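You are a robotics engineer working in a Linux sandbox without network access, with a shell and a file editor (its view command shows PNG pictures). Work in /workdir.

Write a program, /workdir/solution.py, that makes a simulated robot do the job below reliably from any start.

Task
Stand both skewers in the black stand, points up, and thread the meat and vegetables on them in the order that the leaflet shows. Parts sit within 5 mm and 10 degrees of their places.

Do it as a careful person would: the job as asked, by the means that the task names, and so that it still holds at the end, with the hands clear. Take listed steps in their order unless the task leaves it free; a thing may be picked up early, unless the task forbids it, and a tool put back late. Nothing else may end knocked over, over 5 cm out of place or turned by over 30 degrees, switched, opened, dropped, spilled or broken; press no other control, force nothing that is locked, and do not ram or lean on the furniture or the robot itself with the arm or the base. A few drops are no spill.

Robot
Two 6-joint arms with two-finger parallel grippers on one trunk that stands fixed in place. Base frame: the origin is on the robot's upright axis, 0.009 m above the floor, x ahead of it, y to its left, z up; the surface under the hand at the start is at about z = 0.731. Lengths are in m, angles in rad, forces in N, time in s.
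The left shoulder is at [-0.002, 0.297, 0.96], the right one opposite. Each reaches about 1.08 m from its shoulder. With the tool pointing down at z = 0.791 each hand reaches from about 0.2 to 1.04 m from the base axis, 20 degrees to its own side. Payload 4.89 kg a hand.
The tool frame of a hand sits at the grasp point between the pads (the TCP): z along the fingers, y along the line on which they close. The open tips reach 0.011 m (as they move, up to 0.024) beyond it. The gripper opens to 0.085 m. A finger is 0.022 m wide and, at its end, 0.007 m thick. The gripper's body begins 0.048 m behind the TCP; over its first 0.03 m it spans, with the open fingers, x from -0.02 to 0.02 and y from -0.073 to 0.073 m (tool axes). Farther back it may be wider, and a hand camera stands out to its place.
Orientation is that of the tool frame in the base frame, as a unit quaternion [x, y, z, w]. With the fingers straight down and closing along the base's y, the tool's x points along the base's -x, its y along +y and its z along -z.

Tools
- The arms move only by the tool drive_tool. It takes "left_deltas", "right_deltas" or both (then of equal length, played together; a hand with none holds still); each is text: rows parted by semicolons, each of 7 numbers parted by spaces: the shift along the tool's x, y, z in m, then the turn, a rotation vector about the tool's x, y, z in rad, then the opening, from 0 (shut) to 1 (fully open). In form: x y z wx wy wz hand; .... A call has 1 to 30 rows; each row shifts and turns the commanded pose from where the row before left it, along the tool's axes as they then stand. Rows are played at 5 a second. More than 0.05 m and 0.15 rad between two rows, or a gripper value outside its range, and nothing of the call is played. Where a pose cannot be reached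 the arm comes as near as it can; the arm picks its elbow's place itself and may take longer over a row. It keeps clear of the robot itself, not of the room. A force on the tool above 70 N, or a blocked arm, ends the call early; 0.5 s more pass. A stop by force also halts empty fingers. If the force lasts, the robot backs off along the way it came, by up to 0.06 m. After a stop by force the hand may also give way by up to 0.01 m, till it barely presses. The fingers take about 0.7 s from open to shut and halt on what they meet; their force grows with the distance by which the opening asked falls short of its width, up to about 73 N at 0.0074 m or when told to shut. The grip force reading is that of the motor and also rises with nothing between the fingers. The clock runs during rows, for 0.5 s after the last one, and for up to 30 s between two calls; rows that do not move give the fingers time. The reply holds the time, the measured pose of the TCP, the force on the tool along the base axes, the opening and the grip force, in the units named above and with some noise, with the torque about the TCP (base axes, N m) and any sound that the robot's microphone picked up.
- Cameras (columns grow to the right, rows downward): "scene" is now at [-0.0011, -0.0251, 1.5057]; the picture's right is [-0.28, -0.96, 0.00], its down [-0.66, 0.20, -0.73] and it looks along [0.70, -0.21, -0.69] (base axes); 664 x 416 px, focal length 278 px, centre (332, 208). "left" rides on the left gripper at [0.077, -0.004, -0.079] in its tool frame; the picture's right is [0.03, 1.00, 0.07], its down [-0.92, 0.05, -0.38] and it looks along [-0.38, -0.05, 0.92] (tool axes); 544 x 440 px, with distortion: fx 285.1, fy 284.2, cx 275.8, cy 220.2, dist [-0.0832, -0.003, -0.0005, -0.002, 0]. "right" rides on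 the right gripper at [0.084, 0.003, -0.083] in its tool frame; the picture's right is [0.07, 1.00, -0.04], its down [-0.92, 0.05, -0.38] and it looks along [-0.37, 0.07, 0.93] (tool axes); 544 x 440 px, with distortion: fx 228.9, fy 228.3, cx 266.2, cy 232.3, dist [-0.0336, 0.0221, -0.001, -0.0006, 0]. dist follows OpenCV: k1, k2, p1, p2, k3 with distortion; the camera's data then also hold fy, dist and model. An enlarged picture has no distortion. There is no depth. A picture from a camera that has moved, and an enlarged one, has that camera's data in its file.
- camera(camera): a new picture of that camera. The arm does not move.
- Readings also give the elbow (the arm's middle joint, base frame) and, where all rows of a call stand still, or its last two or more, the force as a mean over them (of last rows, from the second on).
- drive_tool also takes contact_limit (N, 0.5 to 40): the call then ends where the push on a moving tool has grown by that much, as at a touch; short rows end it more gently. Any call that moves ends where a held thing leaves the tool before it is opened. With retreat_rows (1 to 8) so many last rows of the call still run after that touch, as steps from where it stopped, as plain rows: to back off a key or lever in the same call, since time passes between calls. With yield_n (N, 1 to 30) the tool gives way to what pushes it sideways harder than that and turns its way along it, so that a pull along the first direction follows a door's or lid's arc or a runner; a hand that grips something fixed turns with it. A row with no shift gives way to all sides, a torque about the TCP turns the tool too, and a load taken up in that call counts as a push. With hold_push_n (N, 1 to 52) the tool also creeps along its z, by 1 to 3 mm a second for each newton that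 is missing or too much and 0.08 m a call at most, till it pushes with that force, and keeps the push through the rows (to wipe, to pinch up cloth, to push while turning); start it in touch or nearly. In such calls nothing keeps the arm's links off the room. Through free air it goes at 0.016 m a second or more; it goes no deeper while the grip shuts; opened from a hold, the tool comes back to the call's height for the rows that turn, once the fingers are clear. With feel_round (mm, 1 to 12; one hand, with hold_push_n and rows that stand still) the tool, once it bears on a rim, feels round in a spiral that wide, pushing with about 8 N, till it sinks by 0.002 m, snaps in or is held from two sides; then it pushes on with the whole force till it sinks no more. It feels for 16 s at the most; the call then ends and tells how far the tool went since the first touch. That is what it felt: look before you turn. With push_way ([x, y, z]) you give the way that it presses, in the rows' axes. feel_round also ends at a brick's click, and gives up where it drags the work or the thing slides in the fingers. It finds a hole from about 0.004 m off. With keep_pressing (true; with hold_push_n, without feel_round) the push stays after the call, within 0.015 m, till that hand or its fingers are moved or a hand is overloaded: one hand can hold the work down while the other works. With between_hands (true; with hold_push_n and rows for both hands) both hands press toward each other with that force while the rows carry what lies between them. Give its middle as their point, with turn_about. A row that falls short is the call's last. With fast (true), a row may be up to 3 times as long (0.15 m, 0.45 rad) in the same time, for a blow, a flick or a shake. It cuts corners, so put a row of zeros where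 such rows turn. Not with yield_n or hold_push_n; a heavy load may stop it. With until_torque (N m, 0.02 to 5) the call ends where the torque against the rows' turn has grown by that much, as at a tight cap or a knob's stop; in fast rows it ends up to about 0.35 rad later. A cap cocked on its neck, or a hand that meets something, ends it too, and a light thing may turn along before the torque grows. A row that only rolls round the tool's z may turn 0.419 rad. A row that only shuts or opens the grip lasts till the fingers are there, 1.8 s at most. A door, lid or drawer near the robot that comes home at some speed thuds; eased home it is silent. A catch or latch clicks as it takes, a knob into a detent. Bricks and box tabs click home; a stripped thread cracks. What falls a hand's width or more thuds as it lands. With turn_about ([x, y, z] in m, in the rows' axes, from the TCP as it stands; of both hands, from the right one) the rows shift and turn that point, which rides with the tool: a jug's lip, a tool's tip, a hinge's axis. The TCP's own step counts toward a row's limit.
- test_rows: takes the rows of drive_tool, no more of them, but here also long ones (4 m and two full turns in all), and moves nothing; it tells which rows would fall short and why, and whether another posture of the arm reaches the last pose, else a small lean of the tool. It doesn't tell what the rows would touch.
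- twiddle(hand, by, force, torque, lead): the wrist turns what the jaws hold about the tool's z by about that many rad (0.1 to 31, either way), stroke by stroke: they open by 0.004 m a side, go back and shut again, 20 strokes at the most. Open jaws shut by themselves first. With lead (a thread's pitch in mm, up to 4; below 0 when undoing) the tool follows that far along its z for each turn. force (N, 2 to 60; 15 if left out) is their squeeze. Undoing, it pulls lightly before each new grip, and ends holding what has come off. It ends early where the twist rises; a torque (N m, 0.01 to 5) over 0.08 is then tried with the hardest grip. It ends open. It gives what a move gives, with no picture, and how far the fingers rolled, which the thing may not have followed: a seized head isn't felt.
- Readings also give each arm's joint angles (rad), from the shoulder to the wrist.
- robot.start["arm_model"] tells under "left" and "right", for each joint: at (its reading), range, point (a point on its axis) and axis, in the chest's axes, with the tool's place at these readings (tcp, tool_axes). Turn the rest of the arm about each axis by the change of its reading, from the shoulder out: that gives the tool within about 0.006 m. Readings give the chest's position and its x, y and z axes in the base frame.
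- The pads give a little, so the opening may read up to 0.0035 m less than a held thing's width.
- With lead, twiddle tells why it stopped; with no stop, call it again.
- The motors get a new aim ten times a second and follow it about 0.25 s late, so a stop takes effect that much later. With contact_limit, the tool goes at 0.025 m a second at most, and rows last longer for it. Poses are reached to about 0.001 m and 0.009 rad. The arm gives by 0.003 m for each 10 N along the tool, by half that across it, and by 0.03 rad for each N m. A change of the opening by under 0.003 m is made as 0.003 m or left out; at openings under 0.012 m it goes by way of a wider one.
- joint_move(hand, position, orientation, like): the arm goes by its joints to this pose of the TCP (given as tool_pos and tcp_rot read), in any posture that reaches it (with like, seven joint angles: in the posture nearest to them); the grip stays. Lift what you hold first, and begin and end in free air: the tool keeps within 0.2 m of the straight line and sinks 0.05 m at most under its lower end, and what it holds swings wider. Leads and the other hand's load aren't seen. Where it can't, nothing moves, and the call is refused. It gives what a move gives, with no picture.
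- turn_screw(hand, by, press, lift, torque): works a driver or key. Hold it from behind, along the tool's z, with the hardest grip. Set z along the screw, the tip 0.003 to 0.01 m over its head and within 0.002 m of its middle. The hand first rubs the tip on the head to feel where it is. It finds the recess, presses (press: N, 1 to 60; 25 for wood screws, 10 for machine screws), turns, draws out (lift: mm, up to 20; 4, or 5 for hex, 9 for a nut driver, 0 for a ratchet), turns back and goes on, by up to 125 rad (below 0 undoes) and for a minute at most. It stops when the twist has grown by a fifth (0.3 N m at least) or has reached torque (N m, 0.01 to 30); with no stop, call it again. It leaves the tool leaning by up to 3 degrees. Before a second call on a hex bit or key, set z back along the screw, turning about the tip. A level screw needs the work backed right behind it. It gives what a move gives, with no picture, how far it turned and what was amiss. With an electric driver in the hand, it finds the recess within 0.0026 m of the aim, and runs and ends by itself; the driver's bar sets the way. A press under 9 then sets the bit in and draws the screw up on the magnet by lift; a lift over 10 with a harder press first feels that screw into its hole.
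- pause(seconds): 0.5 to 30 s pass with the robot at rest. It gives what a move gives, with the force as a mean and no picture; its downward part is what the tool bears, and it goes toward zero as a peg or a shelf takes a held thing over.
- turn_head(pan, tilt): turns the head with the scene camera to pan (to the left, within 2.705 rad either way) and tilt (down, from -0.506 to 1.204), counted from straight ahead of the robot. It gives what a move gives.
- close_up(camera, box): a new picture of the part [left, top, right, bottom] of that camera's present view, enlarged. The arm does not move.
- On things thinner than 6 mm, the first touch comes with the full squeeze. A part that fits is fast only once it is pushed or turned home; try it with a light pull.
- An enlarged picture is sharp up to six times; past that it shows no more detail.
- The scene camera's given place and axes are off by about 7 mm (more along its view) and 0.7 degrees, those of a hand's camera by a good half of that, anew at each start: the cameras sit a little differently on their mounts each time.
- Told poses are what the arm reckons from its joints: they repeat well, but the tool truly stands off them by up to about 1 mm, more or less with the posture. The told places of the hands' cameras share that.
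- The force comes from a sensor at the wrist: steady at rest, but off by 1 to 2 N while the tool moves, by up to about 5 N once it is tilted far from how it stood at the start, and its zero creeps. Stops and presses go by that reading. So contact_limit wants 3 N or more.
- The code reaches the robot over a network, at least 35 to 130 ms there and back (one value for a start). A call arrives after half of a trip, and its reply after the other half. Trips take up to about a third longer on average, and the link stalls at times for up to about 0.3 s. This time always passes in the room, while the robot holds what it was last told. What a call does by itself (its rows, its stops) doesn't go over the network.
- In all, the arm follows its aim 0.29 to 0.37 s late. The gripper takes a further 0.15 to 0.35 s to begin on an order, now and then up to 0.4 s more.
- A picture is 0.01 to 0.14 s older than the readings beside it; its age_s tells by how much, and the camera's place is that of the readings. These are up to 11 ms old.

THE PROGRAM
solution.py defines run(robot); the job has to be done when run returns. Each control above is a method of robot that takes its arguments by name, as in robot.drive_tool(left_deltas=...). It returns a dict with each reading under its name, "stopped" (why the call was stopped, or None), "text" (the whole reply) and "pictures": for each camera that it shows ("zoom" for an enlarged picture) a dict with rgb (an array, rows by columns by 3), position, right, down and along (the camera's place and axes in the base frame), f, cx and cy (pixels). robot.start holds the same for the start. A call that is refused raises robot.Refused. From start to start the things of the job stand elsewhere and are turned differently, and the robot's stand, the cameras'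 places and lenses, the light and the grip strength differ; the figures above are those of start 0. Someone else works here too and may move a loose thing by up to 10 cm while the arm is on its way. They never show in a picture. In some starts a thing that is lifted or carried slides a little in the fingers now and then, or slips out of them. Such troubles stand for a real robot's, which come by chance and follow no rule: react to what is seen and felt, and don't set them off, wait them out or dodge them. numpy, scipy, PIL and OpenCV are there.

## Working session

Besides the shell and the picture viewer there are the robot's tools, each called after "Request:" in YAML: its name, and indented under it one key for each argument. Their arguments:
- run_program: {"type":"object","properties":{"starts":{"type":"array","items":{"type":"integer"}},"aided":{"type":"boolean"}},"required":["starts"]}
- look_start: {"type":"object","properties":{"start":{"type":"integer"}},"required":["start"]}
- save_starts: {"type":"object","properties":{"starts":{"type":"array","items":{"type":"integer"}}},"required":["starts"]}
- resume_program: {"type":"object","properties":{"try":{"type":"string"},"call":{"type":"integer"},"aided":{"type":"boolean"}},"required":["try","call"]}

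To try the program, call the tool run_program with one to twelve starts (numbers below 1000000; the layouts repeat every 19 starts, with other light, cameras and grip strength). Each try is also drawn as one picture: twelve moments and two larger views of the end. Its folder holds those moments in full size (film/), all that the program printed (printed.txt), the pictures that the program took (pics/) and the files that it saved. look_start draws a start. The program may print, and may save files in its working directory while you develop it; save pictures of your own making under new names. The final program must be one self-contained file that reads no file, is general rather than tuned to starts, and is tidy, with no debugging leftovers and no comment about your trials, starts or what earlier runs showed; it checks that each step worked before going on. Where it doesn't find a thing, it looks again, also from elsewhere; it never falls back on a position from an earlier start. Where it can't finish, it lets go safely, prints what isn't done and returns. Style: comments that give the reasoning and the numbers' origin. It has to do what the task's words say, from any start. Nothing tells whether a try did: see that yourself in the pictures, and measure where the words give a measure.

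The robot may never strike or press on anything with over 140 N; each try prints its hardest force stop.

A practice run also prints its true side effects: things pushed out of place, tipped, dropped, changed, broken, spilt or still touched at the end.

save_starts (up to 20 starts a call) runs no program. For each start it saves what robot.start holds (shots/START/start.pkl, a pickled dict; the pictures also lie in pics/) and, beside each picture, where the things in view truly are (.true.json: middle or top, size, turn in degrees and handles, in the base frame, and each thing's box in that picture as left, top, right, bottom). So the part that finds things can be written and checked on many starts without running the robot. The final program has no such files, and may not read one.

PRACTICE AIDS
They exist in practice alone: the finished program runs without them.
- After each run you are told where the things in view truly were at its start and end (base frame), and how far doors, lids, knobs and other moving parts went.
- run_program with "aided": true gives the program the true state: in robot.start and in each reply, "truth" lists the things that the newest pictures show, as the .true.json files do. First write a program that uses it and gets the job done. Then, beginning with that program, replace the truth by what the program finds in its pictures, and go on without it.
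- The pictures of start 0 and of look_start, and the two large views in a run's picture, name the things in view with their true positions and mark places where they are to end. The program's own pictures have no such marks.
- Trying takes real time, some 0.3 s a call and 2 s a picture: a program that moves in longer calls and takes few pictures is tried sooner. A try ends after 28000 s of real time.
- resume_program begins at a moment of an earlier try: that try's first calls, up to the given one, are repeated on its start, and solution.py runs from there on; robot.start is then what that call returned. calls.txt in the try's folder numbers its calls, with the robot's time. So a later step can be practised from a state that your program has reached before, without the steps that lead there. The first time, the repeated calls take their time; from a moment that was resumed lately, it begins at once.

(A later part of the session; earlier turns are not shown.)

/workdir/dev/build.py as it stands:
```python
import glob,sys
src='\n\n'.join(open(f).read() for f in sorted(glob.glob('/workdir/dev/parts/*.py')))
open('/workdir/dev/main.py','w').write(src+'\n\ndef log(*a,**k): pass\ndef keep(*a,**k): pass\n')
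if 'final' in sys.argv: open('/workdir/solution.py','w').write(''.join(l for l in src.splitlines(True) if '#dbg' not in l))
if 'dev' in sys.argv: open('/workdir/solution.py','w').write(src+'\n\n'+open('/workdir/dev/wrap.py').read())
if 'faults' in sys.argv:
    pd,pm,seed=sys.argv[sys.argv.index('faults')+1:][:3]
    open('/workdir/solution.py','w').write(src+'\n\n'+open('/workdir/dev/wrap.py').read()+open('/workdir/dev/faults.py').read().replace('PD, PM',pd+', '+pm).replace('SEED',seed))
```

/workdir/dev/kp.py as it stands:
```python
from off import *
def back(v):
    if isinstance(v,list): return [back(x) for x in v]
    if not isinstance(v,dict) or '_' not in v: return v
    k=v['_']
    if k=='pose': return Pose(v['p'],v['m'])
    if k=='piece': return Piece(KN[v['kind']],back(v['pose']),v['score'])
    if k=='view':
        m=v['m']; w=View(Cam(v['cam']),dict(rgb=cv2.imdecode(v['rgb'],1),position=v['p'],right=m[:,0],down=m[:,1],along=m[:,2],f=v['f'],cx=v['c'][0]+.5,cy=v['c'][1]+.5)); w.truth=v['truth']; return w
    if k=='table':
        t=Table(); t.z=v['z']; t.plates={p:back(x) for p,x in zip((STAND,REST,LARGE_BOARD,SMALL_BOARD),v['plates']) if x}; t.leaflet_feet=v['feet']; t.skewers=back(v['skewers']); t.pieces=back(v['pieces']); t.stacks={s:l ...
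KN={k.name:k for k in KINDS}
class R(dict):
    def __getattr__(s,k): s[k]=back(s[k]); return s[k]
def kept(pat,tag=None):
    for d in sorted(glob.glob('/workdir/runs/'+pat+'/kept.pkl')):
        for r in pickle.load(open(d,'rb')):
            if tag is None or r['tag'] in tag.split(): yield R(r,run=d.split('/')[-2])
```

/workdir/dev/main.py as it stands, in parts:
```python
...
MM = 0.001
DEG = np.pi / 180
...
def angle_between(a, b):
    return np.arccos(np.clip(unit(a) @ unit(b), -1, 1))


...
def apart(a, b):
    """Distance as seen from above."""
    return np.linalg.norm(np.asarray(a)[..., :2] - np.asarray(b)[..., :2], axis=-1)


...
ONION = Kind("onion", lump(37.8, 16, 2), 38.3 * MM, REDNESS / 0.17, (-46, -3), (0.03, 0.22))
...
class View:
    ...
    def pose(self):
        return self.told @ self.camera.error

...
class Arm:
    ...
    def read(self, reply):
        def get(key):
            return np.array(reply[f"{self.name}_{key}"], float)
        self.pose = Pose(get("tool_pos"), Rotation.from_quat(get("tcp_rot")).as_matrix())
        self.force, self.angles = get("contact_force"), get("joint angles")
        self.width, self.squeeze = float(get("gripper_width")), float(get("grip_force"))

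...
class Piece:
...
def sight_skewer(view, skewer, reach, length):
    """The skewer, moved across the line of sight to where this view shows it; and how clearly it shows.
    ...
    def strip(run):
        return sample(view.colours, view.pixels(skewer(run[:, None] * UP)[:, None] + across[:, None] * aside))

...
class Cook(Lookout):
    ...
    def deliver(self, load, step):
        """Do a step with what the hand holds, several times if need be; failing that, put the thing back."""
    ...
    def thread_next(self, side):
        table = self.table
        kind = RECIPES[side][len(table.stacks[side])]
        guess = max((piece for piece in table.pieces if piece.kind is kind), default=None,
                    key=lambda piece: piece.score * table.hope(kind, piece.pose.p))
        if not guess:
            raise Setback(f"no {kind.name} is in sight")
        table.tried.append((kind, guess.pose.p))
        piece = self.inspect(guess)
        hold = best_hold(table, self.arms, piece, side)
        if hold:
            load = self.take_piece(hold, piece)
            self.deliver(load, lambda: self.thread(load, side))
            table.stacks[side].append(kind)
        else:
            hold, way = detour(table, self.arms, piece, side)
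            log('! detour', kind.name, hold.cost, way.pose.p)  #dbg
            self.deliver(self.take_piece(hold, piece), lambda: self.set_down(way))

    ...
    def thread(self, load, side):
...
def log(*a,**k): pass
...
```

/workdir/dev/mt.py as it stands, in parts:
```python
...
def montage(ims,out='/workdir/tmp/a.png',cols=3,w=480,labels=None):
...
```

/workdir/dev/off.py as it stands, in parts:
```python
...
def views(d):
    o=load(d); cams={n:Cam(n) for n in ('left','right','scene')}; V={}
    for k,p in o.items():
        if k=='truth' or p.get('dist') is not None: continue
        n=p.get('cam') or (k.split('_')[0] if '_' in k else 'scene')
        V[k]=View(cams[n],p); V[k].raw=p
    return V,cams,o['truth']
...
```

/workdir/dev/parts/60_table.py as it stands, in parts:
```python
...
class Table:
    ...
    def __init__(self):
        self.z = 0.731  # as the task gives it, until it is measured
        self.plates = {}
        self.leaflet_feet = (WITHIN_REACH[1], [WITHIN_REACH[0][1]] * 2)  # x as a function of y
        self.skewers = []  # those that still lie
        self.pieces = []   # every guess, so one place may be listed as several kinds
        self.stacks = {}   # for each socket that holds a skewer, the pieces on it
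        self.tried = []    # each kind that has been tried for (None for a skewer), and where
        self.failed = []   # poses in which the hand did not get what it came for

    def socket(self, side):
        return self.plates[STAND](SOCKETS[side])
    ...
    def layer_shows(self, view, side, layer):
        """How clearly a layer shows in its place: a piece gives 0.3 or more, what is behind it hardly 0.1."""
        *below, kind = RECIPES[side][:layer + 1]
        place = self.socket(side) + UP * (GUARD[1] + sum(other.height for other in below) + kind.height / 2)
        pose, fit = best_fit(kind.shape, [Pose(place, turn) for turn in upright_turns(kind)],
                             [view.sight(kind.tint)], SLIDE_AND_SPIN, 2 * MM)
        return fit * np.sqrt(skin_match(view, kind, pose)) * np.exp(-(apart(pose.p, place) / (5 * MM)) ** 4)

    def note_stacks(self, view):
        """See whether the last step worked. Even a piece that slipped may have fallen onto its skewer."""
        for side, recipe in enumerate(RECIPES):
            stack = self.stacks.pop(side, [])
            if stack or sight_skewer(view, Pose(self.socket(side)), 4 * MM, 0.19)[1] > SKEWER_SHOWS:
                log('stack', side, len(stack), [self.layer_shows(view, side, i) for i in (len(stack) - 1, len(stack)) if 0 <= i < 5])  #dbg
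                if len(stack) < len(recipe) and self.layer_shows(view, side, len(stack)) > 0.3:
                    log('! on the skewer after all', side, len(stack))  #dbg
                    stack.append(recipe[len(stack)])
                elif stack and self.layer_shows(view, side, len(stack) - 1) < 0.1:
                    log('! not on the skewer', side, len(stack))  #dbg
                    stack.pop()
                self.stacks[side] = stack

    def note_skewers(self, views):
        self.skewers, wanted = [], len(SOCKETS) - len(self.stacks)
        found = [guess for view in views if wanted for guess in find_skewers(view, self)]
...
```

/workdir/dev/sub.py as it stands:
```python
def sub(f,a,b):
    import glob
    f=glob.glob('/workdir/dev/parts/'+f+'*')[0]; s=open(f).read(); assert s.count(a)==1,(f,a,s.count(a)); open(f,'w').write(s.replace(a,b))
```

View /workdir/tmp/a.png

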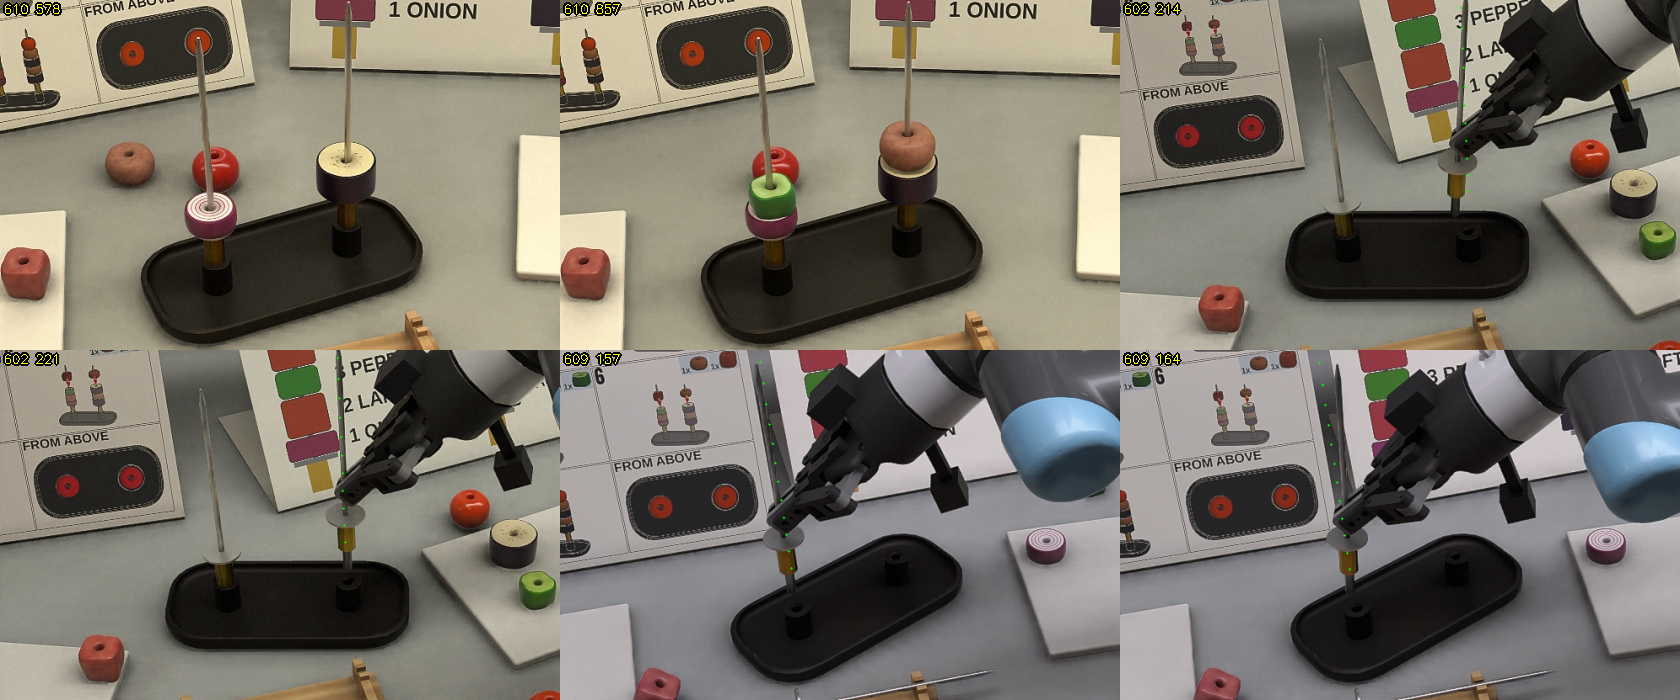

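```bash
cd /workdir/dev && python - <<'EOF'
from sub import sub
sub('60',"""        self.failed = []   # poses in which the hand did not get what it came for
""","""        self.failed = []   # poses in which the hand did not get what it came for
        self.awaits = None  # the side whose next piece has been picked up but not seated
""")
sub('60','''a piece gives 0.3 or more, what is behind it hardly 0.1."""''','''a piece gives 0.3 to 0.9, what is behind it seldom 0.1."""''')
sub('60',"if len(stack) < len(recipe) and self.layer_shows(view, side, len(stack)) > 0.3:","if side == self.awaits and self.layer_shows(view, side, len(stack)) > 0.35:")
sub('60',"""                self.stacks[side] = stack

""","""                self.stacks[side] = stack
        self.awaits = None

""")
sub('80',"""            self.deliver(load, lambda: self.thread(load, side))
            table.stacks[side].append(kind)
""","""            table.awaits = side
            self.deliver(load, lambda: self.thread(load, side))
            table.awaits = None
            table.stacks[side].append(kind)
""")
s=open('parts/60_table.py').read()
for a,b in (("self.skewers = []  #","self.skewers = []   #"),("self.pieces = []   #","self.pieces = []    #"),("self.stacks = {}   #","self.stacks = {}    #"),("self.tried = []    #","self.tried = []     #"),("self.failed = []   #","self.failed = []    #")): sub('60',a,b)
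EOF
python build.py dev; grep -v "feel\|pinch \|stack\|stand by" ../runs/047_start600/log.txt | awk '$1>1050 && $1<1400' | cut -c1-120; grep "pinched\|SETB\|ready" ../runs/047_start602/log.txt | cut -c1-80; cat > v8.py <<'EOF'
from kp import *
for r in kept('047*','insert'):
    g=r.guess+r['error']; o=''
    for reach in (20,4):
        k,s=sight_skewer(r.view,g,reach*MM,.19); o+=' %.1fdeg %.2f'%(angle_between(k.axis,g.axis)/DEG,s)
    print(r['run'][-3:],round(r.t),o,end=' |')
EOF
python v8.py
```

```text
1057.3   sight 0.634 [-0.175 -0.563 -0.387] 
1057.3 in hand [-0.    -0.149  0.02 ] -0.394 1.3 
1061.3   sight 0.626 [-0.275 -0.414 -0.409] 
1061.3 in hand [-0. -0.  0.] 0.0867 2.1 
1071.3 seated [-1.212 -0.099  0.827] [ 1.2  0.7 -2. ] 1.6 
1092.1 inspect pepper 0.841 pepper 0.872 [ 0.964 -0.265  0.   ] 
1100.7 last look right 9.92 -21.1 0.69 [-3.  -0.1  0. ] 
1189.7 pinched 0.1 0.311 0.48 0.7 
1189.7   sight 0.791 [-0.274  0.095  0.067] 
1192.0   sight 0.656 [4.6 0.8 0.8] 
1192.0 in hand [4.7 1.  0.9] -6.4 0.2 
1194.3   sight 0.629 [ 0.06  -0.092 -0.146] 
1199.4 ! SETBACK thread_next (0) the pepper did not come up with the fingers 
1223.0 inspect pepper 0.841 pepper 0.868 [ 0.97  -0.245  0.   ] 
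1231.6 last look right 12.6 -19.9 0.565 [-2.8 -0.5  0. ] 
1386.8 pinched -0.74 -0.489 2.2 0.4 
1386.8   sight 0.806 [-0.049  0.515 -0.583] 
1389.1   sight 0.52 [-0.442  0.614 -0.65 ] 
1389.1 in hand [-0.368 -0.106 -0.075] -5.19 2.4 
 118.2 ready 0.646 [ 0.879 -0.087  0.735] 133 18 (56.1 56.1) ([ 3.7  0.1 15.6] [
 406.1 pinched -0.86 -0.777 2.16 0.5 
 582.3 pinched -0.38 -0.238 1.58 0.3 
 717.7 pinched -0.26 0.0821 2.28 0 
 885.9 pinched 0.46 0.225 1.02 0.8 
 890.6 ! SETBACK thread_next (1) the kofte did not come up with the fingers 
1085.6 pinched -0.86 -1.04 0.8 0.8 
1244.8 pinched -0.14 0.36 1.98 0 
1442.9 pinched -0.74 -0.293 1.82 0.3 
1593.3 pinched -0.02 0.3 2.7 0.5 
1729.0 pinched 0.7 0.725 0.58 0.8 
1733.7 ! SETBACK thread_next (1) the kofte did not come up with the fingers 
1929.9 pinched 0.07 -0.275 0.96 1.3 
1943.0 ! SETBACK thread_next (1) the kofte did not come up with the fingers 
2194.2 pinched -0.14 -0.275 0.88 1.3 
2472.4 pinched -0.86 -0.945 1.44 0.8 
2669.5 pinched -0.14 -0.145 0.98 0.7 
600 160  0.2deg 0.89 0.0deg 0.89 |600 210  0.2deg 0.78 0.2deg 0.78 |601 162  0.6deg 1.00 0.6deg 1.00 |601 210  3.8deg 0.96 2.5deg 0.61 |602 163  0.1deg 0.76 0.1deg 0.76 |602 214  4.3deg 0.85 2.0deg 0.35 |602 221  0.0deg 0.86 0.0deg 0.86 |603 158  0.2deg 0.86 0.2deg 0.86 |603 209  0.2deg 0.86 0.2deg 0.86 |604 149  0.6deg 0.96 0.1deg 0.93 |604 200  0.1deg 0.90 0.1deg 0.90 |605 157  0.3deg 0.83 0.2deg 0.82 |605 205  0.2deg 0.72 0.2deg 0.72 |606 165  0.3deg 0.98 0.2deg 0.98 |606 216  1.7deg 0.97 1.5deg 0.97 |607 164  3.5deg 0.77 2.3deg 0.52 |607 214  0.5deg 0.57 0.5deg 0.57 |608 163  1.9deg 0.78 1.5deg 0.78 |608 216  3.6deg 0.93 2.0deg 0.55 |609 157  3.9deg 0.57 0.3deg 0.55 |609 164  3.7deg 0.61 0.6deg 0.45 |609 216  0.5deg 0.91 0.5deg 0.91 |610 161  0.1deg 0.83 0.1deg 0.83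 |610 210  0.2deg 0.79 0.2deg 0.79 |611 147  0.2deg 0.80 0.2deg 0.80 |611 196  0.5deg 0.87 0.5deg 0.87 |
```

```bash
cd /workdir/dev && python - <<'EOF'
import re
for l in open('../runs/047_start602/log.txt'):
    w=l.split()
    if len(w)<3: continue
    t=float(w[0])
    if not (740<t<1100 or 1620<t<2230): continue
    if w[1]=='inspect': print('\n',l.strip()[:70]); 
    if w[1]=='pinch' and float(w[4])>.2: print('%.2f/%.1f/%.1f'%tuple(map(float,w[2:5])),end=' ')
    if w[1]=='in': print('\n   ',l.strip()[:70],end='')
EOF
python - <<'EOF'
import os; os.chdir('/workdir/dev')
from sub import sub
sub('50',"""    first, last = across[lines[scores > 0.985""","""    scores *= 1 - 8 * np.ptp(across[lines], axis=1)  # 4 degrees off cost a tenth, so that edges behind it lose a tie
    first, last = across[lines[scores > 0.985""")
EOF
python build.py dev; python v8.py | tr '|' '\n' | awk '$3+0>1' ; python sk14.py | grep -v "^ "; python st5.py | grep sk
```

```text
 773.3 inspect kofte 0.96 kofte 0.849 [ 0.003 -0.022  1.   ]
1.30/1.5/0.3 1.18/1.5/0.3 0.70/0.7/0.6 0.70/0.7/0.7 0.70/0.7/0.6 0.70/1.0/0.7 0.70/1.0/0.5 0.70/1.0/0.4 0.58/1.0/0.3 0.46/0.2/1.0 
 916.0 inspect kofte 0.851 kofte 0.845 [ 0.012 -0.039  0.999]
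-0.50/-0.4/0.6 -0.50/-0.4/0.5 -0.50/-0.4/0.6 -0.50/-0.4/0.5 -0.50/-0.3/0.5 -0.50/-0.2/0.4 -0.50/-0.2/0.2 -0.62/-0.2/0.3 -0.86/-1.0/0.8 
    1087.9 in hand [-0.014 -0.025 -0.003] -1.58 0.4
 1644.2 inspect kofte 0.948 kofte 0.844 [-0.001 -0.019  1.   ]
1.30/1.0/0.7 1.30/1.5/0.6 1.30/1.5/0.7 1.30/1.5/0.4 1.30/1.5/0.3 0.70/0.7/0.6 
 1756.7 inspect kofte 0.945 kofte 0.851 [ 0.006 -0.02   1.   ]
0.70/0.7/0.7 0.67/0.7/0.7 0.64/0.7/0.7 0.61/1.0/0.7 0.58/1.0/0.4 0.46/1.0/0.6 0.43/1.0/0.4 0.40/0.2/0.6 0.37/0.2/0.9 0.34/0.2/0.6 0.31/0.7/0.5 0.28/0.7/0.7 0.25/0.7/0.9 0.22/0.7/0.4 0.10/0.9/0.4 0.07/-0.3/1.0 
    1932.3 in hand [0.373 1.036 0.165] 12.4 0.4
 2041.9 inspect kofte 0.965 kofte 0.848 [ 0.005 -0.021  1.   ]
0.82/0.7/0.5 0.76/0.7/0.5 0.70/1.0/0.6 0.64/1.0/0.7 0.58/1.0/0.4 0.28/0.2/0.6 0.22/0.2/0.4 0.16/0.2/1.1 0.10/0.3/0.5 0.04/0.7/0.6 -0.02/0.7/0.5 -0.08/0.7/0.6 -0.14/-0.3/0.9 
    2196.6 in hand [-0.119 -0.327 -0.048] -0.332 0.8
    2212.0 in hand [0.184 0.506 0.075] -4.02 0.4
    2216.1 in hand [-0.019 -0.053 -0.008] -3.33 0.5601 210  3.6deg 0.87 2.5deg 0.57 
602 214  4.1deg 0.76 2.0deg 0.34 
606 216  1.4deg 0.94 1.4deg 0.94 
607 164  3.2deg 0.70 2.3deg 0.49 
608 163  1.7deg 0.75 1.4deg 0.75 
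608 216  3.2deg 0.85 2.0deg 0.53 
609 164  3.6deg 0.55 0.2deg 0.44 
T 169 169 mean [ 0.26 -0.19  1.1   0.   -0.02  0.91] sd [0.79 0.55 1.19 0.   0.34 0.08] minc 0.44
F 19 19 mean [-0.18  0.   -0.6   0.    0.29  0.81] sd [1.02 0.67 2.68 0.   1.53 0.17] minc 0.44
I 145 145 mean [-0.66  0.08 -1.3   0.14  0.    0.77] sd [0.92 0.4  1.12 0.36 0.   0.08] minc 0.49
N 10 2 mean [ 0.    0.    0.    0.    0.   -0.54] sd [0.   0.   0.   0.   0.   0.46] minc -1.0
sk0 167 median 0.04  0.20(423 #58) 0.19(499 #103) 0.17(523 #250) 0.15(525 #282)
sk1 137 median 0.77  0.50(417 #21) 0.54(422 #57) 0.61(526 #314) 0.61(528 #338)
```

```bash
cd /workdir/dev && python build.py final && awk 'length>120' ../solution.py; python build.py dev; cp -r parts parts_ctx11a
```

```text
(no output)
```

Request:
run_program:
  starts: [612,613,614,615,616,617,618,619,620,621,629,648]

```text
start 612: the program ran to its end; ended at 2253 s after 1622 calls; force stops 0; side effects: none; picture: runs/048_start612/film.png
truly, at the start (base frame, m): skewer stand middle [0.855, -0.288, 0.754], turned -103.0 degrees; steel skewer middle [0.648, -0.26, 0.763], turned 170.0 degrees; steel skewer middle [0.695, -0.294, 0.763], turned 159.0 degrees; red onion round middle [0.662, -0.607, 0.744], turned -80.0 degrees; lamb cube middle [0.91, -0.082, 0.76], turned -3.0 degrees; green pepper chunk middle [0.888, -0.679, 0.756], turned -94.0 degrees; lamb cube middle [0.825, -0.08, 0.76], turned 134.0 degrees; small tomato middle [0.837, -0.52, 0.762], turned 141.0 degrees; aubergine round middle [0.92, -0.576, 0.759], turned -17.0 degrees; kofte ball middle [0.78, -0.019, 0.758], turned 29.0 degrees; aubergine round middle [0.732, -0.526, 0.749], turned -8.0 degrees; kofte ball middle [0.961,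 0.026, 0.748], turned 89.0 degrees; small tomato middle [0.622, -0.541, 0.752], turned -8.0 degrees; meat board middle [0.814, -0.035, 0.741], turned -77.0 degrees; skewer rest middle [0.679, -0.258, 0.751], turned -116.0 degrees; vegetable board middle [0.839, -0.596, 0.741], turned -102.0 degrees
truly, at the end (base frame, m): skewer stand middle [0.855, -0.288, 0.754], turned -103.0 degrees; steel skewer middle [0.868, -0.235, 0.858], turned 64.0 degrees; steel skewer middle [0.842, -0.342, 0.858], turned 58.0 degrees; red onion round middle [0.869, -0.234, 0.815], turned -50.0 degrees; lamb cube middle [0.867, -0.235, 0.837], turned -13.0 degrees; green pepper chunk middle [0.869, -0.234, 0.861], turned -99.0 degrees; lamb cube middle [0.869, -0.235, 0.885], turned 168.0 degrees; small tomato middle [0.843, -0.341, 0.923], turned 158.0 degrees; aubergine round middle [0.841, -0.341, 0.87], turned 20.0 degrees; kofte ball middle [0.843, -0.342, 0.895], turned 131.0 degrees; aubergine round middle [0.841, -0.342, 0.82], turned 8.0 degrees; kofte ball middle [0.842, -0.342, 0.845], turned 65.0 degrees; small tomato middle [0.869, -0.235, 0.915], turned 13.0 degrees
 901.8 ! SETBACK thread_next (0) the pepper did not come up with the fingers 
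1008.1 ! SETBACK thread_next (0) the pepper did not come up with the fingers 
1786.7 ! SETBACK thread_next (1) the fingers closed on nothing 
2252.4 ! end; real 1.96e+03 cpu 62.8

start 613: the program ran to its end; ended at 2461 s after 1893 calls; force stops 0; side effects: none; picture: runs/048_start613/film.png
truly, at the start (base frame, m): skewer stand middle [0.894, -0.078, 0.75], turned -85.0 degrees; steel skewer middle [0.655, -0.106, 0.759], turned 174.0 degrees; steel skewer middle [0.713, -0.118, 0.759], turned 174.0 degrees; red onion round middle [0.753, -0.331, 0.75], turned 161.0 degrees; lamb cube middle [0.919, 0.082, 0.75], turned -19.0 degrees; green pepper chunk middle [0.916, -0.232, 0.742], turned 17.0 degrees; lamb cube middle [0.833, 0.235, 0.756], turned 179.0 degrees; small tomato middle [0.862, -0.574, 0.748], turned 75.0 degrees; aubergine round middle [0.998, -0.392, 0.745], turned 154.0 degrees; kofte ball middle [0.676, 0.062, 0.744], turned 158.0 degrees; aubergine round middle [0.712, -0.42, 0.745], turned -101.0 degrees; kofte ball middle [0.93, 0.297, 0.744], turned -80.0 degrees; small tomato middle [0.881, -0.456, 0.758], turned -32.0 degrees; vegetable board middle [0.838, -0.385, 0.737], turned -74.0 degrees; meat board middle [0.82, 0.173, 0.737], turned -95.0 degrees; skewer rest middle [0.689, -0.088, 0.747], turned -101.0 degrees
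truly, at the end (base frame, m): skewer stand middle [0.896, -0.076, 0.75], turned -86.0 degrees; steel skewer middle [0.892, -0.021, 0.854], turned 73.0 degrees; steel skewer middle [0.9, -0.13, 0.854], turned 71.0 degrees; red onion round middle [0.891, -0.02, 0.81], turned -178.0 degrees; lamb cube middle [0.893, -0.021, 0.832], turned -1.0 degrees; green pepper chunk middle [0.893, -0.021, 0.856], turned 5.0 degrees; lamb cube middle [0.892, -0.021, 0.88], turned -177.0 degrees; small tomato middle [0.901, -0.13, 0.918], turned 110.0 degrees; aubergine round middle [0.899, -0.13, 0.816], turned 179.0 degrees; kofte ball middle [0.901, -0.131, 0.89], turned 142.0 degrees; aubergine round middle [0.9, -0.129, 0.865], turned -77.0 degrees; kofte ball middle [0.9, -0.131, 0.84], turned -149.0 degrees; small tomato middle [0.893, -0.021, 0.91], turned -2.0 degrees
 787.4 ! SETBACK thread_next (0) the lamb is not well between the fingers 
 927.2 ! SETBACK thread_next (0) the lamb is not well between the fingers 
1816.0 ! SETBACK thread_next (0) no lamb is where one seemed to be 
2460.8 ! end; real 2.23e+03 cpu 67.1

start 614: the program ran to its end; ended at 1758 s after 1286 calls; force stops 0; side effects: none; picture: runs/048_start614/film.png
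truly, at the start (base frame, m): skewer stand middle [0.887, -0.127, 0.749], turned 70.0 degrees; steel skewer middle [0.652, -0.164, 0.758], turned 173.0 degrees; steel skewer middle [0.722, -0.178, 0.758], turned 172.0 degrees; red onion round middle [0.781, 0.172, 0.749], turned -88.0 degrees; lamb cube middle [0.979, 0.101, 0.745], turned -101.0 degrees; green pepper chunk middle [0.881, -0.501, 0.751], turned 100.0 degrees; lamb cube middle [0.819, 0.269, 0.745], turned -121.0 degrees; small tomato middle [0.9, -0.648, 0.747], turned -126.0 degrees; aubergine round middle [0.692, -0.64, 0.744], turned 128.0 degrees; kofte ball middle [0.766, -0.403, 0.753], turned -108.0 degrees; aubergine round middle [0.635, -0.334, 0.744], turned 83.0 degrees; kofte ball middle [0.71, 0.022, 0.743], turned -178.0 degrees; small tomato middle [0.959, -0.353, 0.747], turned 165.0 degrees; skewer rest middle [0.687, -0.147, 0.746], turned -103.0 degrees; meat board middle [0.856, 0.126, 0.736], turned -87.0 degrees; vegetable board middle [0.812, -0.454, 0.736], turned -97.0 degrees
truly, at the end (base frame, m): skewer stand middle [0.887, -0.127, 0.749], turned 70.0 degrees; steel skewer middle [0.905, -0.075, 0.853], turned 75.0 degrees; steel skewer middle [0.868, -0.178, 0.853], turned 68.0 degrees; red onion round middle [0.904, -0.074, 0.81], turned -123.0 degrees; lamb cube middle [0.906, -0.075, 0.831], turned -114.0 degrees; green pepper chunk middle [0.905, -0.073, 0.855], turned 162.0 degrees; lamb cube middle [0.906, -0.074, 0.879], turned 161.0 degrees; small tomato middle [0.904, -0.074, 0.909], turned -111.0 degrees; aubergine round middle [0.869, -0.178, 0.815], turned 153.0 degrees; kofte ball middle [0.869, -0.178, 0.84], turned -103.0 degrees; aubergine round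 middle [0.868, -0.177, 0.865], turned 78.0 degrees; kofte ball middle [0.869, -0.178, 0.89], turned 157.0 degrees; small tomato middle [0.868, -0.177, 0.918], turned 161.0 degrees
1757.4 ! end; real 1.51e+03 cpu 45.1

start 615: the program ran to its end; ended at 1762 s after 1257 calls; force stops 0; side effects: none; picture: runs/048_start615/film.png
truly, at the start (base frame, m): skewer stand middle [0.935, -0.132, 0.752], turned -98.0 degrees; steel skewer middle [0.68, -0.128, 0.761], turned -160.0 degrees; steel skewer middle [0.738, -0.137, 0.761], turned 179.0 degrees; red onion round middle [0.736, -0.52, 0.742], turned -67.0 degrees; lamb cube middle [0.933, -0.506, 0.758], turned 81.0 degrees; green pepper chunk middle [0.81, -0.223, 0.744], turned 171.0 degrees; lamb cube middle [0.9, 0.233, 0.758], turned -85.0 degrees; small tomato middle [0.733, -0.369, 0.75], turned -119.0 degrees; aubergine round middle [0.919, -0.608, 0.747], turned -46.0 degrees; kofte ball middle [0.769, 0.028, 0.746], turned -150.0 degrees; aubergine round middle [0.85, -0.404, 0.757], turned 18.0 degrees; kofte ball middle [0.72, 0.106, 0.746], turned 42.0 degrees; small tomato middle [0.823, 0.146, 0.76], turned -29.0 degrees; skewer rest middle [0.703, -0.111, 0.749], turned -88.0 degrees; vegetable board middle [0.885, -0.4, 0.739], turned -92.0 degrees; meat board middle [0.903, 0.154, 0.739], turned -87.0 degrees
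truly, at the end (base frame, m): skewer stand middle [0.935, -0.132, 0.752], turned -98.0 degrees; steel skewer middle [0.927, -0.186, 0.856], turned 68.0 degrees; steel skewer middle [0.943, -0.077, 0.856], turned 65.0 degrees; red onion round middle [0.944, -0.078, 0.813], turned -41.0 degrees; lamb cube middle [0.942, -0.077, 0.835], turned 175.0 degrees; green pepper chunk middle [0.942, -0.077, 0.859], turned 168.0 degrees; lamb cube middle [0.944, -0.078, 0.883], turned -97.0 degrees; small tomato middle [0.943, -0.078, 0.913], turned -103.0 degrees; aubergine round middle [0.928, -0.186, 0.868], turned -19.0 degrees; kofte ball middle [0.928, -0.187, 0.843], turned -153.0 degrees; aubergine round middle [0.927, -0.187, 0.818], turned 33.0 degrees; kofte ball middle [0.927, -0.187, 0.893], turned 18.0 degrees; small tomato middle [0.928, -0.186, 0.921], turned -52.0 degrees
1760.9 ! end; real 1.54e+03 cpu 44.9

start 616: the program ran to its end; ended at 2105 s after 1504 calls; force stops 0; side effects: none; picture: runs/048_start616/film.png
truly, at the start (base frame, m): skewer stand middle [0.857, -0.078, 0.753], turned -88.0 degrees; steel skewer middle [0.689, -0.081, 0.762], turned -6.0 degrees; steel skewer middle [0.752, -0.091, 0.762], turned -173.0 degrees; red onion round middle [0.972, -0.408, 0.743], turned 29.0 degrees; lamb cube middle [0.718, 0.202, 0.749], turned 71.0 degrees; green pepper chunk middle [0.949, -0.206, 0.745], turned -110.0 degrees; lamb cube middle [0.665, 0.101, 0.749], turned -39.0 degrees; small tomato middle [0.656, -0.284, 0.751], turned 116.0 degrees; aubergine round middle [0.86, -0.56, 0.758], turned -149.0 degrees; kofte ball middle [0.888, 0.26, 0.757], turned -100.0 degrees; aubergine round middle [0.832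, -0.369, 0.758], turned 94.0 degrees; kofte ball middle [0.831, 0.333, 0.747], turned -19.0 degrees; small tomato middle [0.763, -0.321, 0.761], turned 20.0 degrees
truly, at the end (base frame, m): skewer stand middle [0.857, -0.078, 0.753], turned -88.0 degrees; steel skewer middle [0.855, -0.023, 0.857], turned 78.0 degrees; steel skewer middle [0.859, -0.133, 0.857], turned 67.0 degrees; red onion round middle [0.854, -0.023, 0.814], turned 65.0 degrees; lamb cube middle [0.856, -0.022, 0.884], turned 93.0 degrees; green pepper chunk middle [0.854, -0.023, 0.86], turned -87.0 degrees; lamb cube middle [0.854, -0.023, 0.836], turned -88.0 degrees; small tomato middle [0.856, -0.023, 0.914], turned 133.0 degrees; aubergine round middle [0.858, -0.133, 0.869], turned -117.0 degrees; kofte ball middle [0.858, -0.133, 0.844], turned -114.0 degrees; aubergine round middle [0.858, -0.133, 0.819], turned 146.0 degrees; kofte ball middle [0.858, -0.133, 0.894], turned -32.0 degrees; small tomato middle [0.86, -0.132, 0.922], turned 31.0 degrees
2103.7 ! end; real 1.94e+03 cpu 47.4

start 617: the program ran to its end; ended at 2100 s after 1474 calls; force stops 0; side effects: none; picture: runs/048_start617/film.png
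truly, at the start (base frame, m): 
truly, at the end (base frame, m): skewer stand middle [0.836, -0.251, 0.751], turned -86.0 degrees; steel skewer middle [0.841, -0.306, 0.855], turned 60.0 degrees; steel skewer middle [0.832, -0.196, 0.855], turned 66.0 degrees; red onion round middle [0.833, -0.197, 0.812], turned 142.0 degrees; lamb cube middle [0.832, -0.195, 0.834], turned 178.0 degrees; green pepper chunk middle [0.831, -0.196, 0.858], turned 96.0 degrees; lamb cube middle [0.834, -0.197, 0.881], turned -85.0 degrees; small tomato middle [0.833, -0.195, 0.911], turned 73.0 degrees; aubergine round middle [0.84, -0.305, 0.817], turned 42.0 degrees; kofte ball middle [0.839, -0.306, 0.842], turned 55.0 degrees; aubergine round middle [0.84, -0.306, 0.867], turned -105.0 degrees; kofte ball middle [0.842, -0.306, 0.892], turned 157.0 degrees; small tomato middle [0.842, -0.306, 0.92], turned 165.0 degrees
 733.3 ! SETBACK thread_next (0) the lamb did not come up with the fingers 
1370.7 ! SETBACK thread_next (0) no lamb is where one seemed to be 
2099.2 ! end; real 1.86e+03 cpu 52.3

start 618: the program ran to its end; ended at 1684 s after 1181 calls; force stops 0; side effects: none; picture: runs/048_start618/film.png
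truly, at the start (base frame, m): skewer stand middle [0.884, -0.179, 0.754], turned 84.0 degrees; steel skewer middle [0.709, -0.188, 0.763], turned -175.0 degrees; steel skewer middle [0.762, -0.196, 0.763], turned 171.0 degrees; red onion round middle [0.976, -0.553, 0.744], turned -117.0 degrees; lamb cube middle [0.687, -0.009, 0.75], turned 3.0 degrees; green pepper chunk middle [0.891, -0.36, 0.756], turned -155.0 degrees; lamb cube middle [0.729, 0.133, 0.75], turned 73.0 degrees; small tomato middle [0.701, -0.367, 0.752], turned 171.0 degrees; aubergine round middle [0.832, -0.476, 0.759], turned -135.0 degrees; kofte ball middle [0.881, 0.026, 0.758], turned 13.0 degrees; aubergine round middle [0.74, -0.565, 0.759], turned 138.0 degrees; kofte ball middle [0.808, 0.273, 0.748], turned 16.0 degrees; small tomato middle [0.775, -0.421, 0.762], turned 166.0 degrees; skewer rest middle [0.739, -0.163, 0.751], turned -90.0 degrees; vegetable board middle [0.832, -0.473, 0.741], turned -96.0 degrees
truly, at the end (base frame, m): skewer stand middle [0.884, -0.179, 0.754], turned 84.0 degrees; steel skewer middle [0.89, -0.125, 0.858], turned 72.0 degrees; steel skewer middle [0.878, -0.234, 0.858], turned 65.0 degrees; red onion round middle [0.891, -0.125, 0.815], turned -88.0 degrees; lamb cube middle [0.89, -0.126, 0.837], turned -5.0 degrees; green pepper chunk middle [0.891, -0.125, 0.861], turned 171.0 degrees; lamb cube middle [0.891, -0.124, 0.885], turned 86.0 degrees; small tomato middle [0.892, -0.125, 0.915], turned -169.0 degrees; aubergine round middle [0.877, -0.234, 0.82], turned -116.0 degrees; kofte ball middle [0.877, -0.234, 0.845], turned -3.0 degrees; aubergine round middle [0.878, -0.234, 0.87], turned 162.0 degrees; kofte ball middle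 [0.879, -0.233, 0.895], turned -20.0 degrees; small tomato middle [0.879, -0.233, 0.923], turned -175.0 degrees
1682.9 ! end; real 1.48e+03 cpu 45.7

start 619: the program ran to its end; ended at 1988 s after 1534 calls; force stops 0; side effects: none; picture: runs/048_start619/film.png
truly, at the start (base frame, m): skewer stand middle [0.872, -0.002, 0.762], turned -75.0 degrees; steel skewer middle [0.66, -0.064, 0.771], turned -160.0 degrees; steel skewer middle [0.718, -0.049, 0.771], turned -160.0 degrees; red onion round middle [0.693, -0.223, 0.752], turned 72.0 degrees; lamb cube middle [0.946, 0.333, 0.758], turned 93.0 degrees; green pepper chunk middle [0.735, -0.269, 0.76], turned 75.0 degrees; lamb cube middle [0.674, 0.126, 0.758], turned -137.0 degrees; small tomato middle [0.984, -0.215, 0.76], turned 22.0 degrees; aubergine round middle [0.859, -0.362, 0.767], turned 17.0 degrees; kofte ball middle [0.707, 0.308, 0.761], turned 75.0 degrees; aubergine round middle [0.704, -0.502, 0.757], turned 53.0 degrees; kofte ball middle [0.775, 0.367, 0.761], turned -47.0 degrees; small tomato middle [0.679, -0.301, 0.76], turned 39.0 degrees; meat board middle [0.84, 0.272, 0.749], turned -64.0 degrees; skewer rest middle [0.683, -0.033, 0.759], turned -75.0 degrees; vegetable board middle [0.865, -0.34, 0.749], turned -78.0 degrees
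truly, at the end (base frame, m): skewer stand middle [0.872, -0.002, 0.762], turned -75.0 degrees; steel skewer middle [0.858, 0.051, 0.866], turned 79.0 degrees; steel skewer middle [0.886, -0.055, 0.866], turned 76.0 degrees; red onion round middle [0.856, 0.051, 0.823], turned 113.0 degrees; lamb cube middle [0.857, 0.052, 0.844], turned 112.0 degrees; green pepper chunk middle [0.857, 0.052, 0.868], turned -63.0 degrees; lamb cube middle [0.858, 0.052, 0.892], turned -164.0 degrees; small tomato middle [0.886, -0.055, 0.931], turned 42.0 degrees; aubergine round middle [0.887, -0.054, 0.828], turned 41.0 degrees; kofte ball middle [0.886, -0.056, 0.853], turned -143.0 degrees; aubergine round middle [0.887, -0.054, 0.878], turned 94.0 degrees; kofte ball middle [0.887, -0.054, 0.903], turned -112.0 degrees; small tomato middle [0.858, 0.05, 0.922], turned 78.0 degrees
1987.0 ! end; real 1.73e+03 cpu 47.5

start 620: the program ran to its end; ended at 1790 s after 1290 calls; force stops 0; side effects: none; picture: runs/048_start620/film.png
truly, at the start (base frame, m): skewer stand middle [0.896, -0.088, 0.761], turned -102.0 degrees; steel skewer middle [0.669, -0.127, 0.77], turned -168.0 degrees; steel skewer middle [0.739, -0.122, 0.77], turned 16.0 degrees; red onion round middle [0.732, -0.396, 0.751], turned -57.0 degrees; lamb cube middle [0.862, 0.342, 0.757], turned -163.0 degrees; lamb cube middle [0.79, -0.005, 0.757], turned 99.0 degrees; small tomato middle [0.694, -0.305, 0.759], turned 154.0 degrees; aubergine round middle [0.975, -0.278, 0.756], turned -70.0 degrees; kofte ball middle [0.962, 0.127, 0.755], turned 127.0 degrees; aubergine round middle [0.899, -0.347, 0.766], turned -62.0 degrees; kofte ball middle [0.738, 0.255, 0.755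], turned 120.0 degrees; small tomato middle [0.852, -0.268, 0.769], turned -45.0 degrees; meat board middle [0.844, 0.185, 0.748], turned -98.0 degrees; skewer rest middle [0.696, -0.099, 0.758], turned -83.0 degrees
truly, at the end (base frame, m): skewer stand middle [0.896, -0.088, 0.761], turned -102.0 degrees; steel skewer middle [0.908, -0.035, 0.865], turned 73.0 degrees; steel skewer middle [0.885, -0.143, 0.865], turned 71.0 degrees; red onion round middle [0.908, -0.034, 0.822], turned -44.0 degrees; lamb cube middle [0.908, -0.035, 0.844], turned 173.0 degrees; green pepper chunk middle [0.908, -0.035, 0.868], turned 79.0 degrees; lamb cube middle [0.908, -0.035, 0.892], turned 79.0 degrees; small tomato middle [0.908, -0.035, 0.922], turned 158.0 degrees; aubergine round middle [0.885, -0.143, 0.876], turned -72.0 degrees; kofte ball middle [0.886, -0.143, 0.901], turned 111.0 degrees; aubergine round middle [0.885, -0.142, 0.826], turned -59.0 degrees; kofte ball middle [0.884, -0.142, 0.851], turned 94.0 degrees; small tomato middle [0.886, -0.143, 0.929], turned -42.0 degrees
1107.5 ! SETBACK thread_next (0) no lamb is where one seemed to be 
1130.8 ! SETBACK thread_next (0) no lamb is where one seemed to be 
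1789.7 ! end; real 1.53e+03 cpu 56.9

start 621: the program ran to its end; ended at 1807 s after 1198 calls; force stops 0; side effects: none; picture: runs/048_start621/film.png
truly, at the start (base frame, m): skewer stand middle [0.878, -0.087, 0.754], turned -101.0 degrees; steel skewer middle [0.693, -0.093, 0.763], turned -169.0 degrees; steel skewer middle [0.752, -0.088, 0.763], turned -169.0 degrees; red onion round middle [0.694, -0.386, 0.744], turned 98.0 degrees; lamb cube middle [0.821, 0.078, 0.76], turned 74.0 degrees; green pepper chunk middle [0.838, -0.311, 0.756], turned 103.0 degrees; lamb cube middle [0.94, 0.351, 0.75], turned 170.0 degrees; small tomato middle [0.975, -0.281, 0.752], turned 83.0 degrees; aubergine round middle [0.905, -0.306, 0.759], turned -100.0 degrees; kofte ball middle [0.704, 0.136, 0.758], turned 168.0 degrees; aubergine round middle [0.873, -0.576, 0.749], turned 162.0 degrees; kofte ball middle [0.773, 0.372, 0.748], turned -130.0 degrees; small tomato middle [0.688, -0.279, 0.752], turned 161.0 degrees; meat board middle [0.787, 0.178, 0.741], turned -107.0 degrees; skewer rest middle [0.72, -0.066, 0.751], turned -85.0 degrees
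truly, at the end (base frame, m): skewer stand middle [0.878, -0.087, 0.754], turned -101.0 degrees; steel skewer middle [0.867, -0.141, 0.858], turned 71.0 degrees; steel skewer middle [0.889, -0.034, 0.858], turned 73.0 degrees; red onion round middle [0.694, -0.386, 0.744], turned 98.0 degrees; lamb cube middle [0.821, 0.078, 0.76], turned 74.0 degrees; green pepper chunk middle [0.838, -0.311, 0.756], turned 103.0 degrees; lamb cube middle [0.94, 0.351, 0.75], turned 170.0 degrees; small tomato middle [0.975, -0.281, 0.752], turned 83.0 degrees; aubergine round middle [0.866, -0.141, 0.82], turned -95.0 degrees; kofte ball middle [0.868, -0.141, 0.895], turned 142.0 degrees; aubergine round middle [0.867, -0.141, 0.87], turned -175.0 degrees; kofte ball middle [0.868, -0.142, 0.845], turned -166.0 degrees; small tomato middle [0.867, -0.141, 0.923], turned 165.0 degrees
 239.4 ! SETBACK thread_next (0) no onion is where one seemed to be 
 261.7 ! SETBACK thread_next (0) no onion is where one seemed to be 
 356.2 ! SETBACK thread_next (0) no onion is where one seemed to be 
 448.2 ! SETBACK thread_next (0) no onion is where one seemed to be 
 544.5 ! SETBACK thread_next (0) no onion is where one seemed to be 
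 639.2 ! SETBACK thread_next (0) no onion is where one seemed to be 
 732.5 ! SETBACK thread_next (0) no onion is where one seemed to be 
 826.2 ! SETBACK thread_next (0) no onion is where one seemed to be 
 921.2 ! SETBACK thread_next (0) no onion is where one seemed to be 
1016.7 ! SETBACK thread_next (0) no onion is where one seemed to be 
Not done: the left skewer lacks onion, lamb, pepper, lamb, tomato.
The last trouble: no onion is where one seemed to be.
1805.9 ! end; real 1.53e+03 cpu 114

start 629: the program ran to its end; ended at 1770 s after 1259 calls; force stops 0; side effects: none; picture: runs/048_start629/film.png
truly, at the start (base frame, m): 
truly, at the end (base frame, m): skewer stand middle [0.844, -0.16, 0.75], turned -78.0 degrees; steel skewer middle [0.856, -0.214, 0.854], turned 66.0 degrees; steel skewer middle [0.834, -0.106, 0.854], turned 73.0 degrees; red onion round middle [0.832, -0.106, 0.811], turned 178.0 degrees; lamb cube middle [0.834, -0.106, 0.88], turned 102.0 degrees; green pepper chunk middle [0.832, -0.106, 0.856], turned -170.0 degrees; lamb cube middle [0.834, -0.107, 0.833], turned 103.0 degrees; small tomato middle [0.856, -0.213, 0.919], turned -109.0 degrees; aubergine round middle [0.856, -0.213, 0.866], turned 120.0 degrees; kofte ball middle [0.856, -0.213, 0.891], turned -22.0 degrees; aubergine round middle [0.855, -0.214, 0.816], turned 115.0 degrees; kofte ball middle [0.855, -0.214, 0.841], turned 4.0 degrees; small tomato middle [0.834, -0.105, 0.91], turned -14.0 degrees
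1769.8 ! end; real 1.56e+03 cpu 46.5

start 648: the program ran to its end; ended at 1987 s after 1459 calls; force stops 0; side effects: none; picture: runs/048_start648/film.png
truly, at the start (base frame, m): 
truly, at the end (base frame, m): skewer stand middle [0.845, -0.159, 0.75], turned -78.0 degrees; steel skewer middle [0.856, -0.214, 0.854], turned 66.0 degrees; steel skewer middle [0.834, -0.105, 0.854], turned 73.0 degrees; red onion round middle [0.832, -0.105, 0.811], turned 177.0 degrees; lamb cube middle [0.833, -0.107, 0.833], turned 104.0 degrees; green pepper chunk middle [0.833, -0.105, 0.856], turned -170.0 degrees; lamb cube middle [0.833, -0.106, 0.88], turned 103.0 degrees; small tomato middle [0.857, -0.213, 0.918], turned -110.0 degrees; aubergine round middle [0.855, -0.214, 0.865], turned 120.0 degrees; kofte ball middle [0.856, -0.213, 0.89], turned -21.0 degrees; aubergine round middle [0.855, -0.214, 0.816], turned 115.0 degrees; kofte ball middle [0.855, -0.215, 0.841], turned 4.0 degrees; small tomato middle [0.835, -0.105, 0.91], turned -14.0 degrees
1986.4 ! end; real 1.82e+03 cpu 45.6
```

```bash
cd /workdir/dev; grep "inspect" ../runs/048_start621/log.txt | head -10 | cut -c1-100;  grep "inspect lamb" ../runs/048_start620/log.txt ../runs/048_start617/log.txt ../runs/048_start613/log.txt| cut -c18-100; cat > v9.py <<'EOF'
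from kp import *
ims=[];L=[]
for r in kept('048_start621','survey inspect'):
    if r.tag=='survey' and 220<r.t<240:
        ims+=[v.rgb[...,::-1].copy() for v in r.parts]; L+=['tile']*3
        print([(p.kind.name[:3],p.pose.p[:2].round(2).tolist(),round(p.score,2)) for p in r.table.pieces if p.kind is ONION or apart(p.pose.p,[.694,-.386])<.03])
    if r.tag=='inspect' and r.t<1020:
        print(r.guess.pose.p.round(2),end=' ')
        if r.t<400: ims.append(r.views[0].rgb[...,::-1].copy()); L.append('insp')
montage(ims,cols=3,w=480,labels=L)
EOF
python v9.py
```

```text
 239.4 inspect onion 0.893 aubergine 0.245 [-0.244  0.318  0.916] 
 261.7 inspect onion 0.882 aubergine 0.217 [-0.337  0.361  0.869] 
 356.2 inspect onion 0.851 kofte 0.83 [ 0.001 -0.022  1.   ] 
 448.2 inspect onion 0.617 kofte 0.862 [ 0.007 -0.032  0.999] 
 544.5 inspect onion 0.6 lamb 0.792 [-0.001  0.027  1.   ] 
 639.2 inspect onion 0.493 lamb 0.839 [-0.013 -0.002  1.   ] 
 732.5 inspect onion 0.847 kofte 0.826 [-0.003 -0.019  1.   ] 
 826.2 inspect onion 0.618 kofte 0.853 [ 0.005 -0.033  0.999] 
 921.2 inspect onion 0.606 lamb 0.778 [0.003 0.021 1.   ] 
1016.7 inspect onion 0.467 lamb 0.831 [-0.008 -0.015  1.   ] 
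620/log.txt: 534.5 inspect lamb 0.87 lamb 0.549 [ 0.003 -0.025  1.   ] 
620/log.txt:1107.5 inspect lamb 0.867 tomato 0.521 [ 0.024 -1.     0.   ] 
620/log.txt:1130.8 inspect lamb 0.718 kofte 0.84 [ 0.    -0.032  0.999] 
620/log.txt:1222.1 inspect lamb 0.885 lamb 0.557 [ 0.011 -0.034  0.999] 
617/log.txt: 572.5 inspect lamb 0.865 lamb 0.842 [-0.019 -0.032  0.999] 
617/log.txt: 756.8 inspect lamb 0.849 lamb 0.868 [-0.017  0.02   1.   ] 
617/log.txt:1370.7 inspect lamb 0.771 kofte 0.845 [ 0.009 -0.024  1.   ] 
617/log.txt:1395.9 inspect lamb 0.881 lamb 0.852 [-0.011 -0.038  0.999] 
613/log.txt: 660.1 inspect lamb 0.837 lamb 0.763 [-0.03  -0.02   0.999] 
613/log.txt: 809.1 inspect lamb 0.828 lamb 0.795 [-0.011 -0.039  0.999] 
613/log.txt:1024.0 inspect lamb 0.853 lamb 0.767 [ 0.347 -0.063  0.936] 
613/log.txt:1816.0 inspect lamb 0.645 kofte 0.822 [ 0.005 -0.024  1.   ] 
613/log.txt:1836.5 inspect lamb 0.832 lamb 0.787 [-0.003 -0.026  1.   ] 
[('oni', [0.83, 0.08], np.float64(0.38)), ('oni', [0.95, 0.35], np.float64(0.27)), ('oni', [0.83, 0.08], np.float64(0.3)), ('oni', [0.7, -0.39], np.float64(0.88)), ('oni', [0.7, -0.39], np.float64(0.89))]
[ 0.7  -0.39  0.74] [ 0.7  -0.39  0.74] [0.77 0.36 0.75] [0.7  0.14 0.75] [0.82 0.07 0.75] [0.94 0.35 0.74] [0.77 0.36 0.75] [0.7  0.14 0.75] [0.82 0.07 0.75] [0.94 0.35 0.75] 
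```

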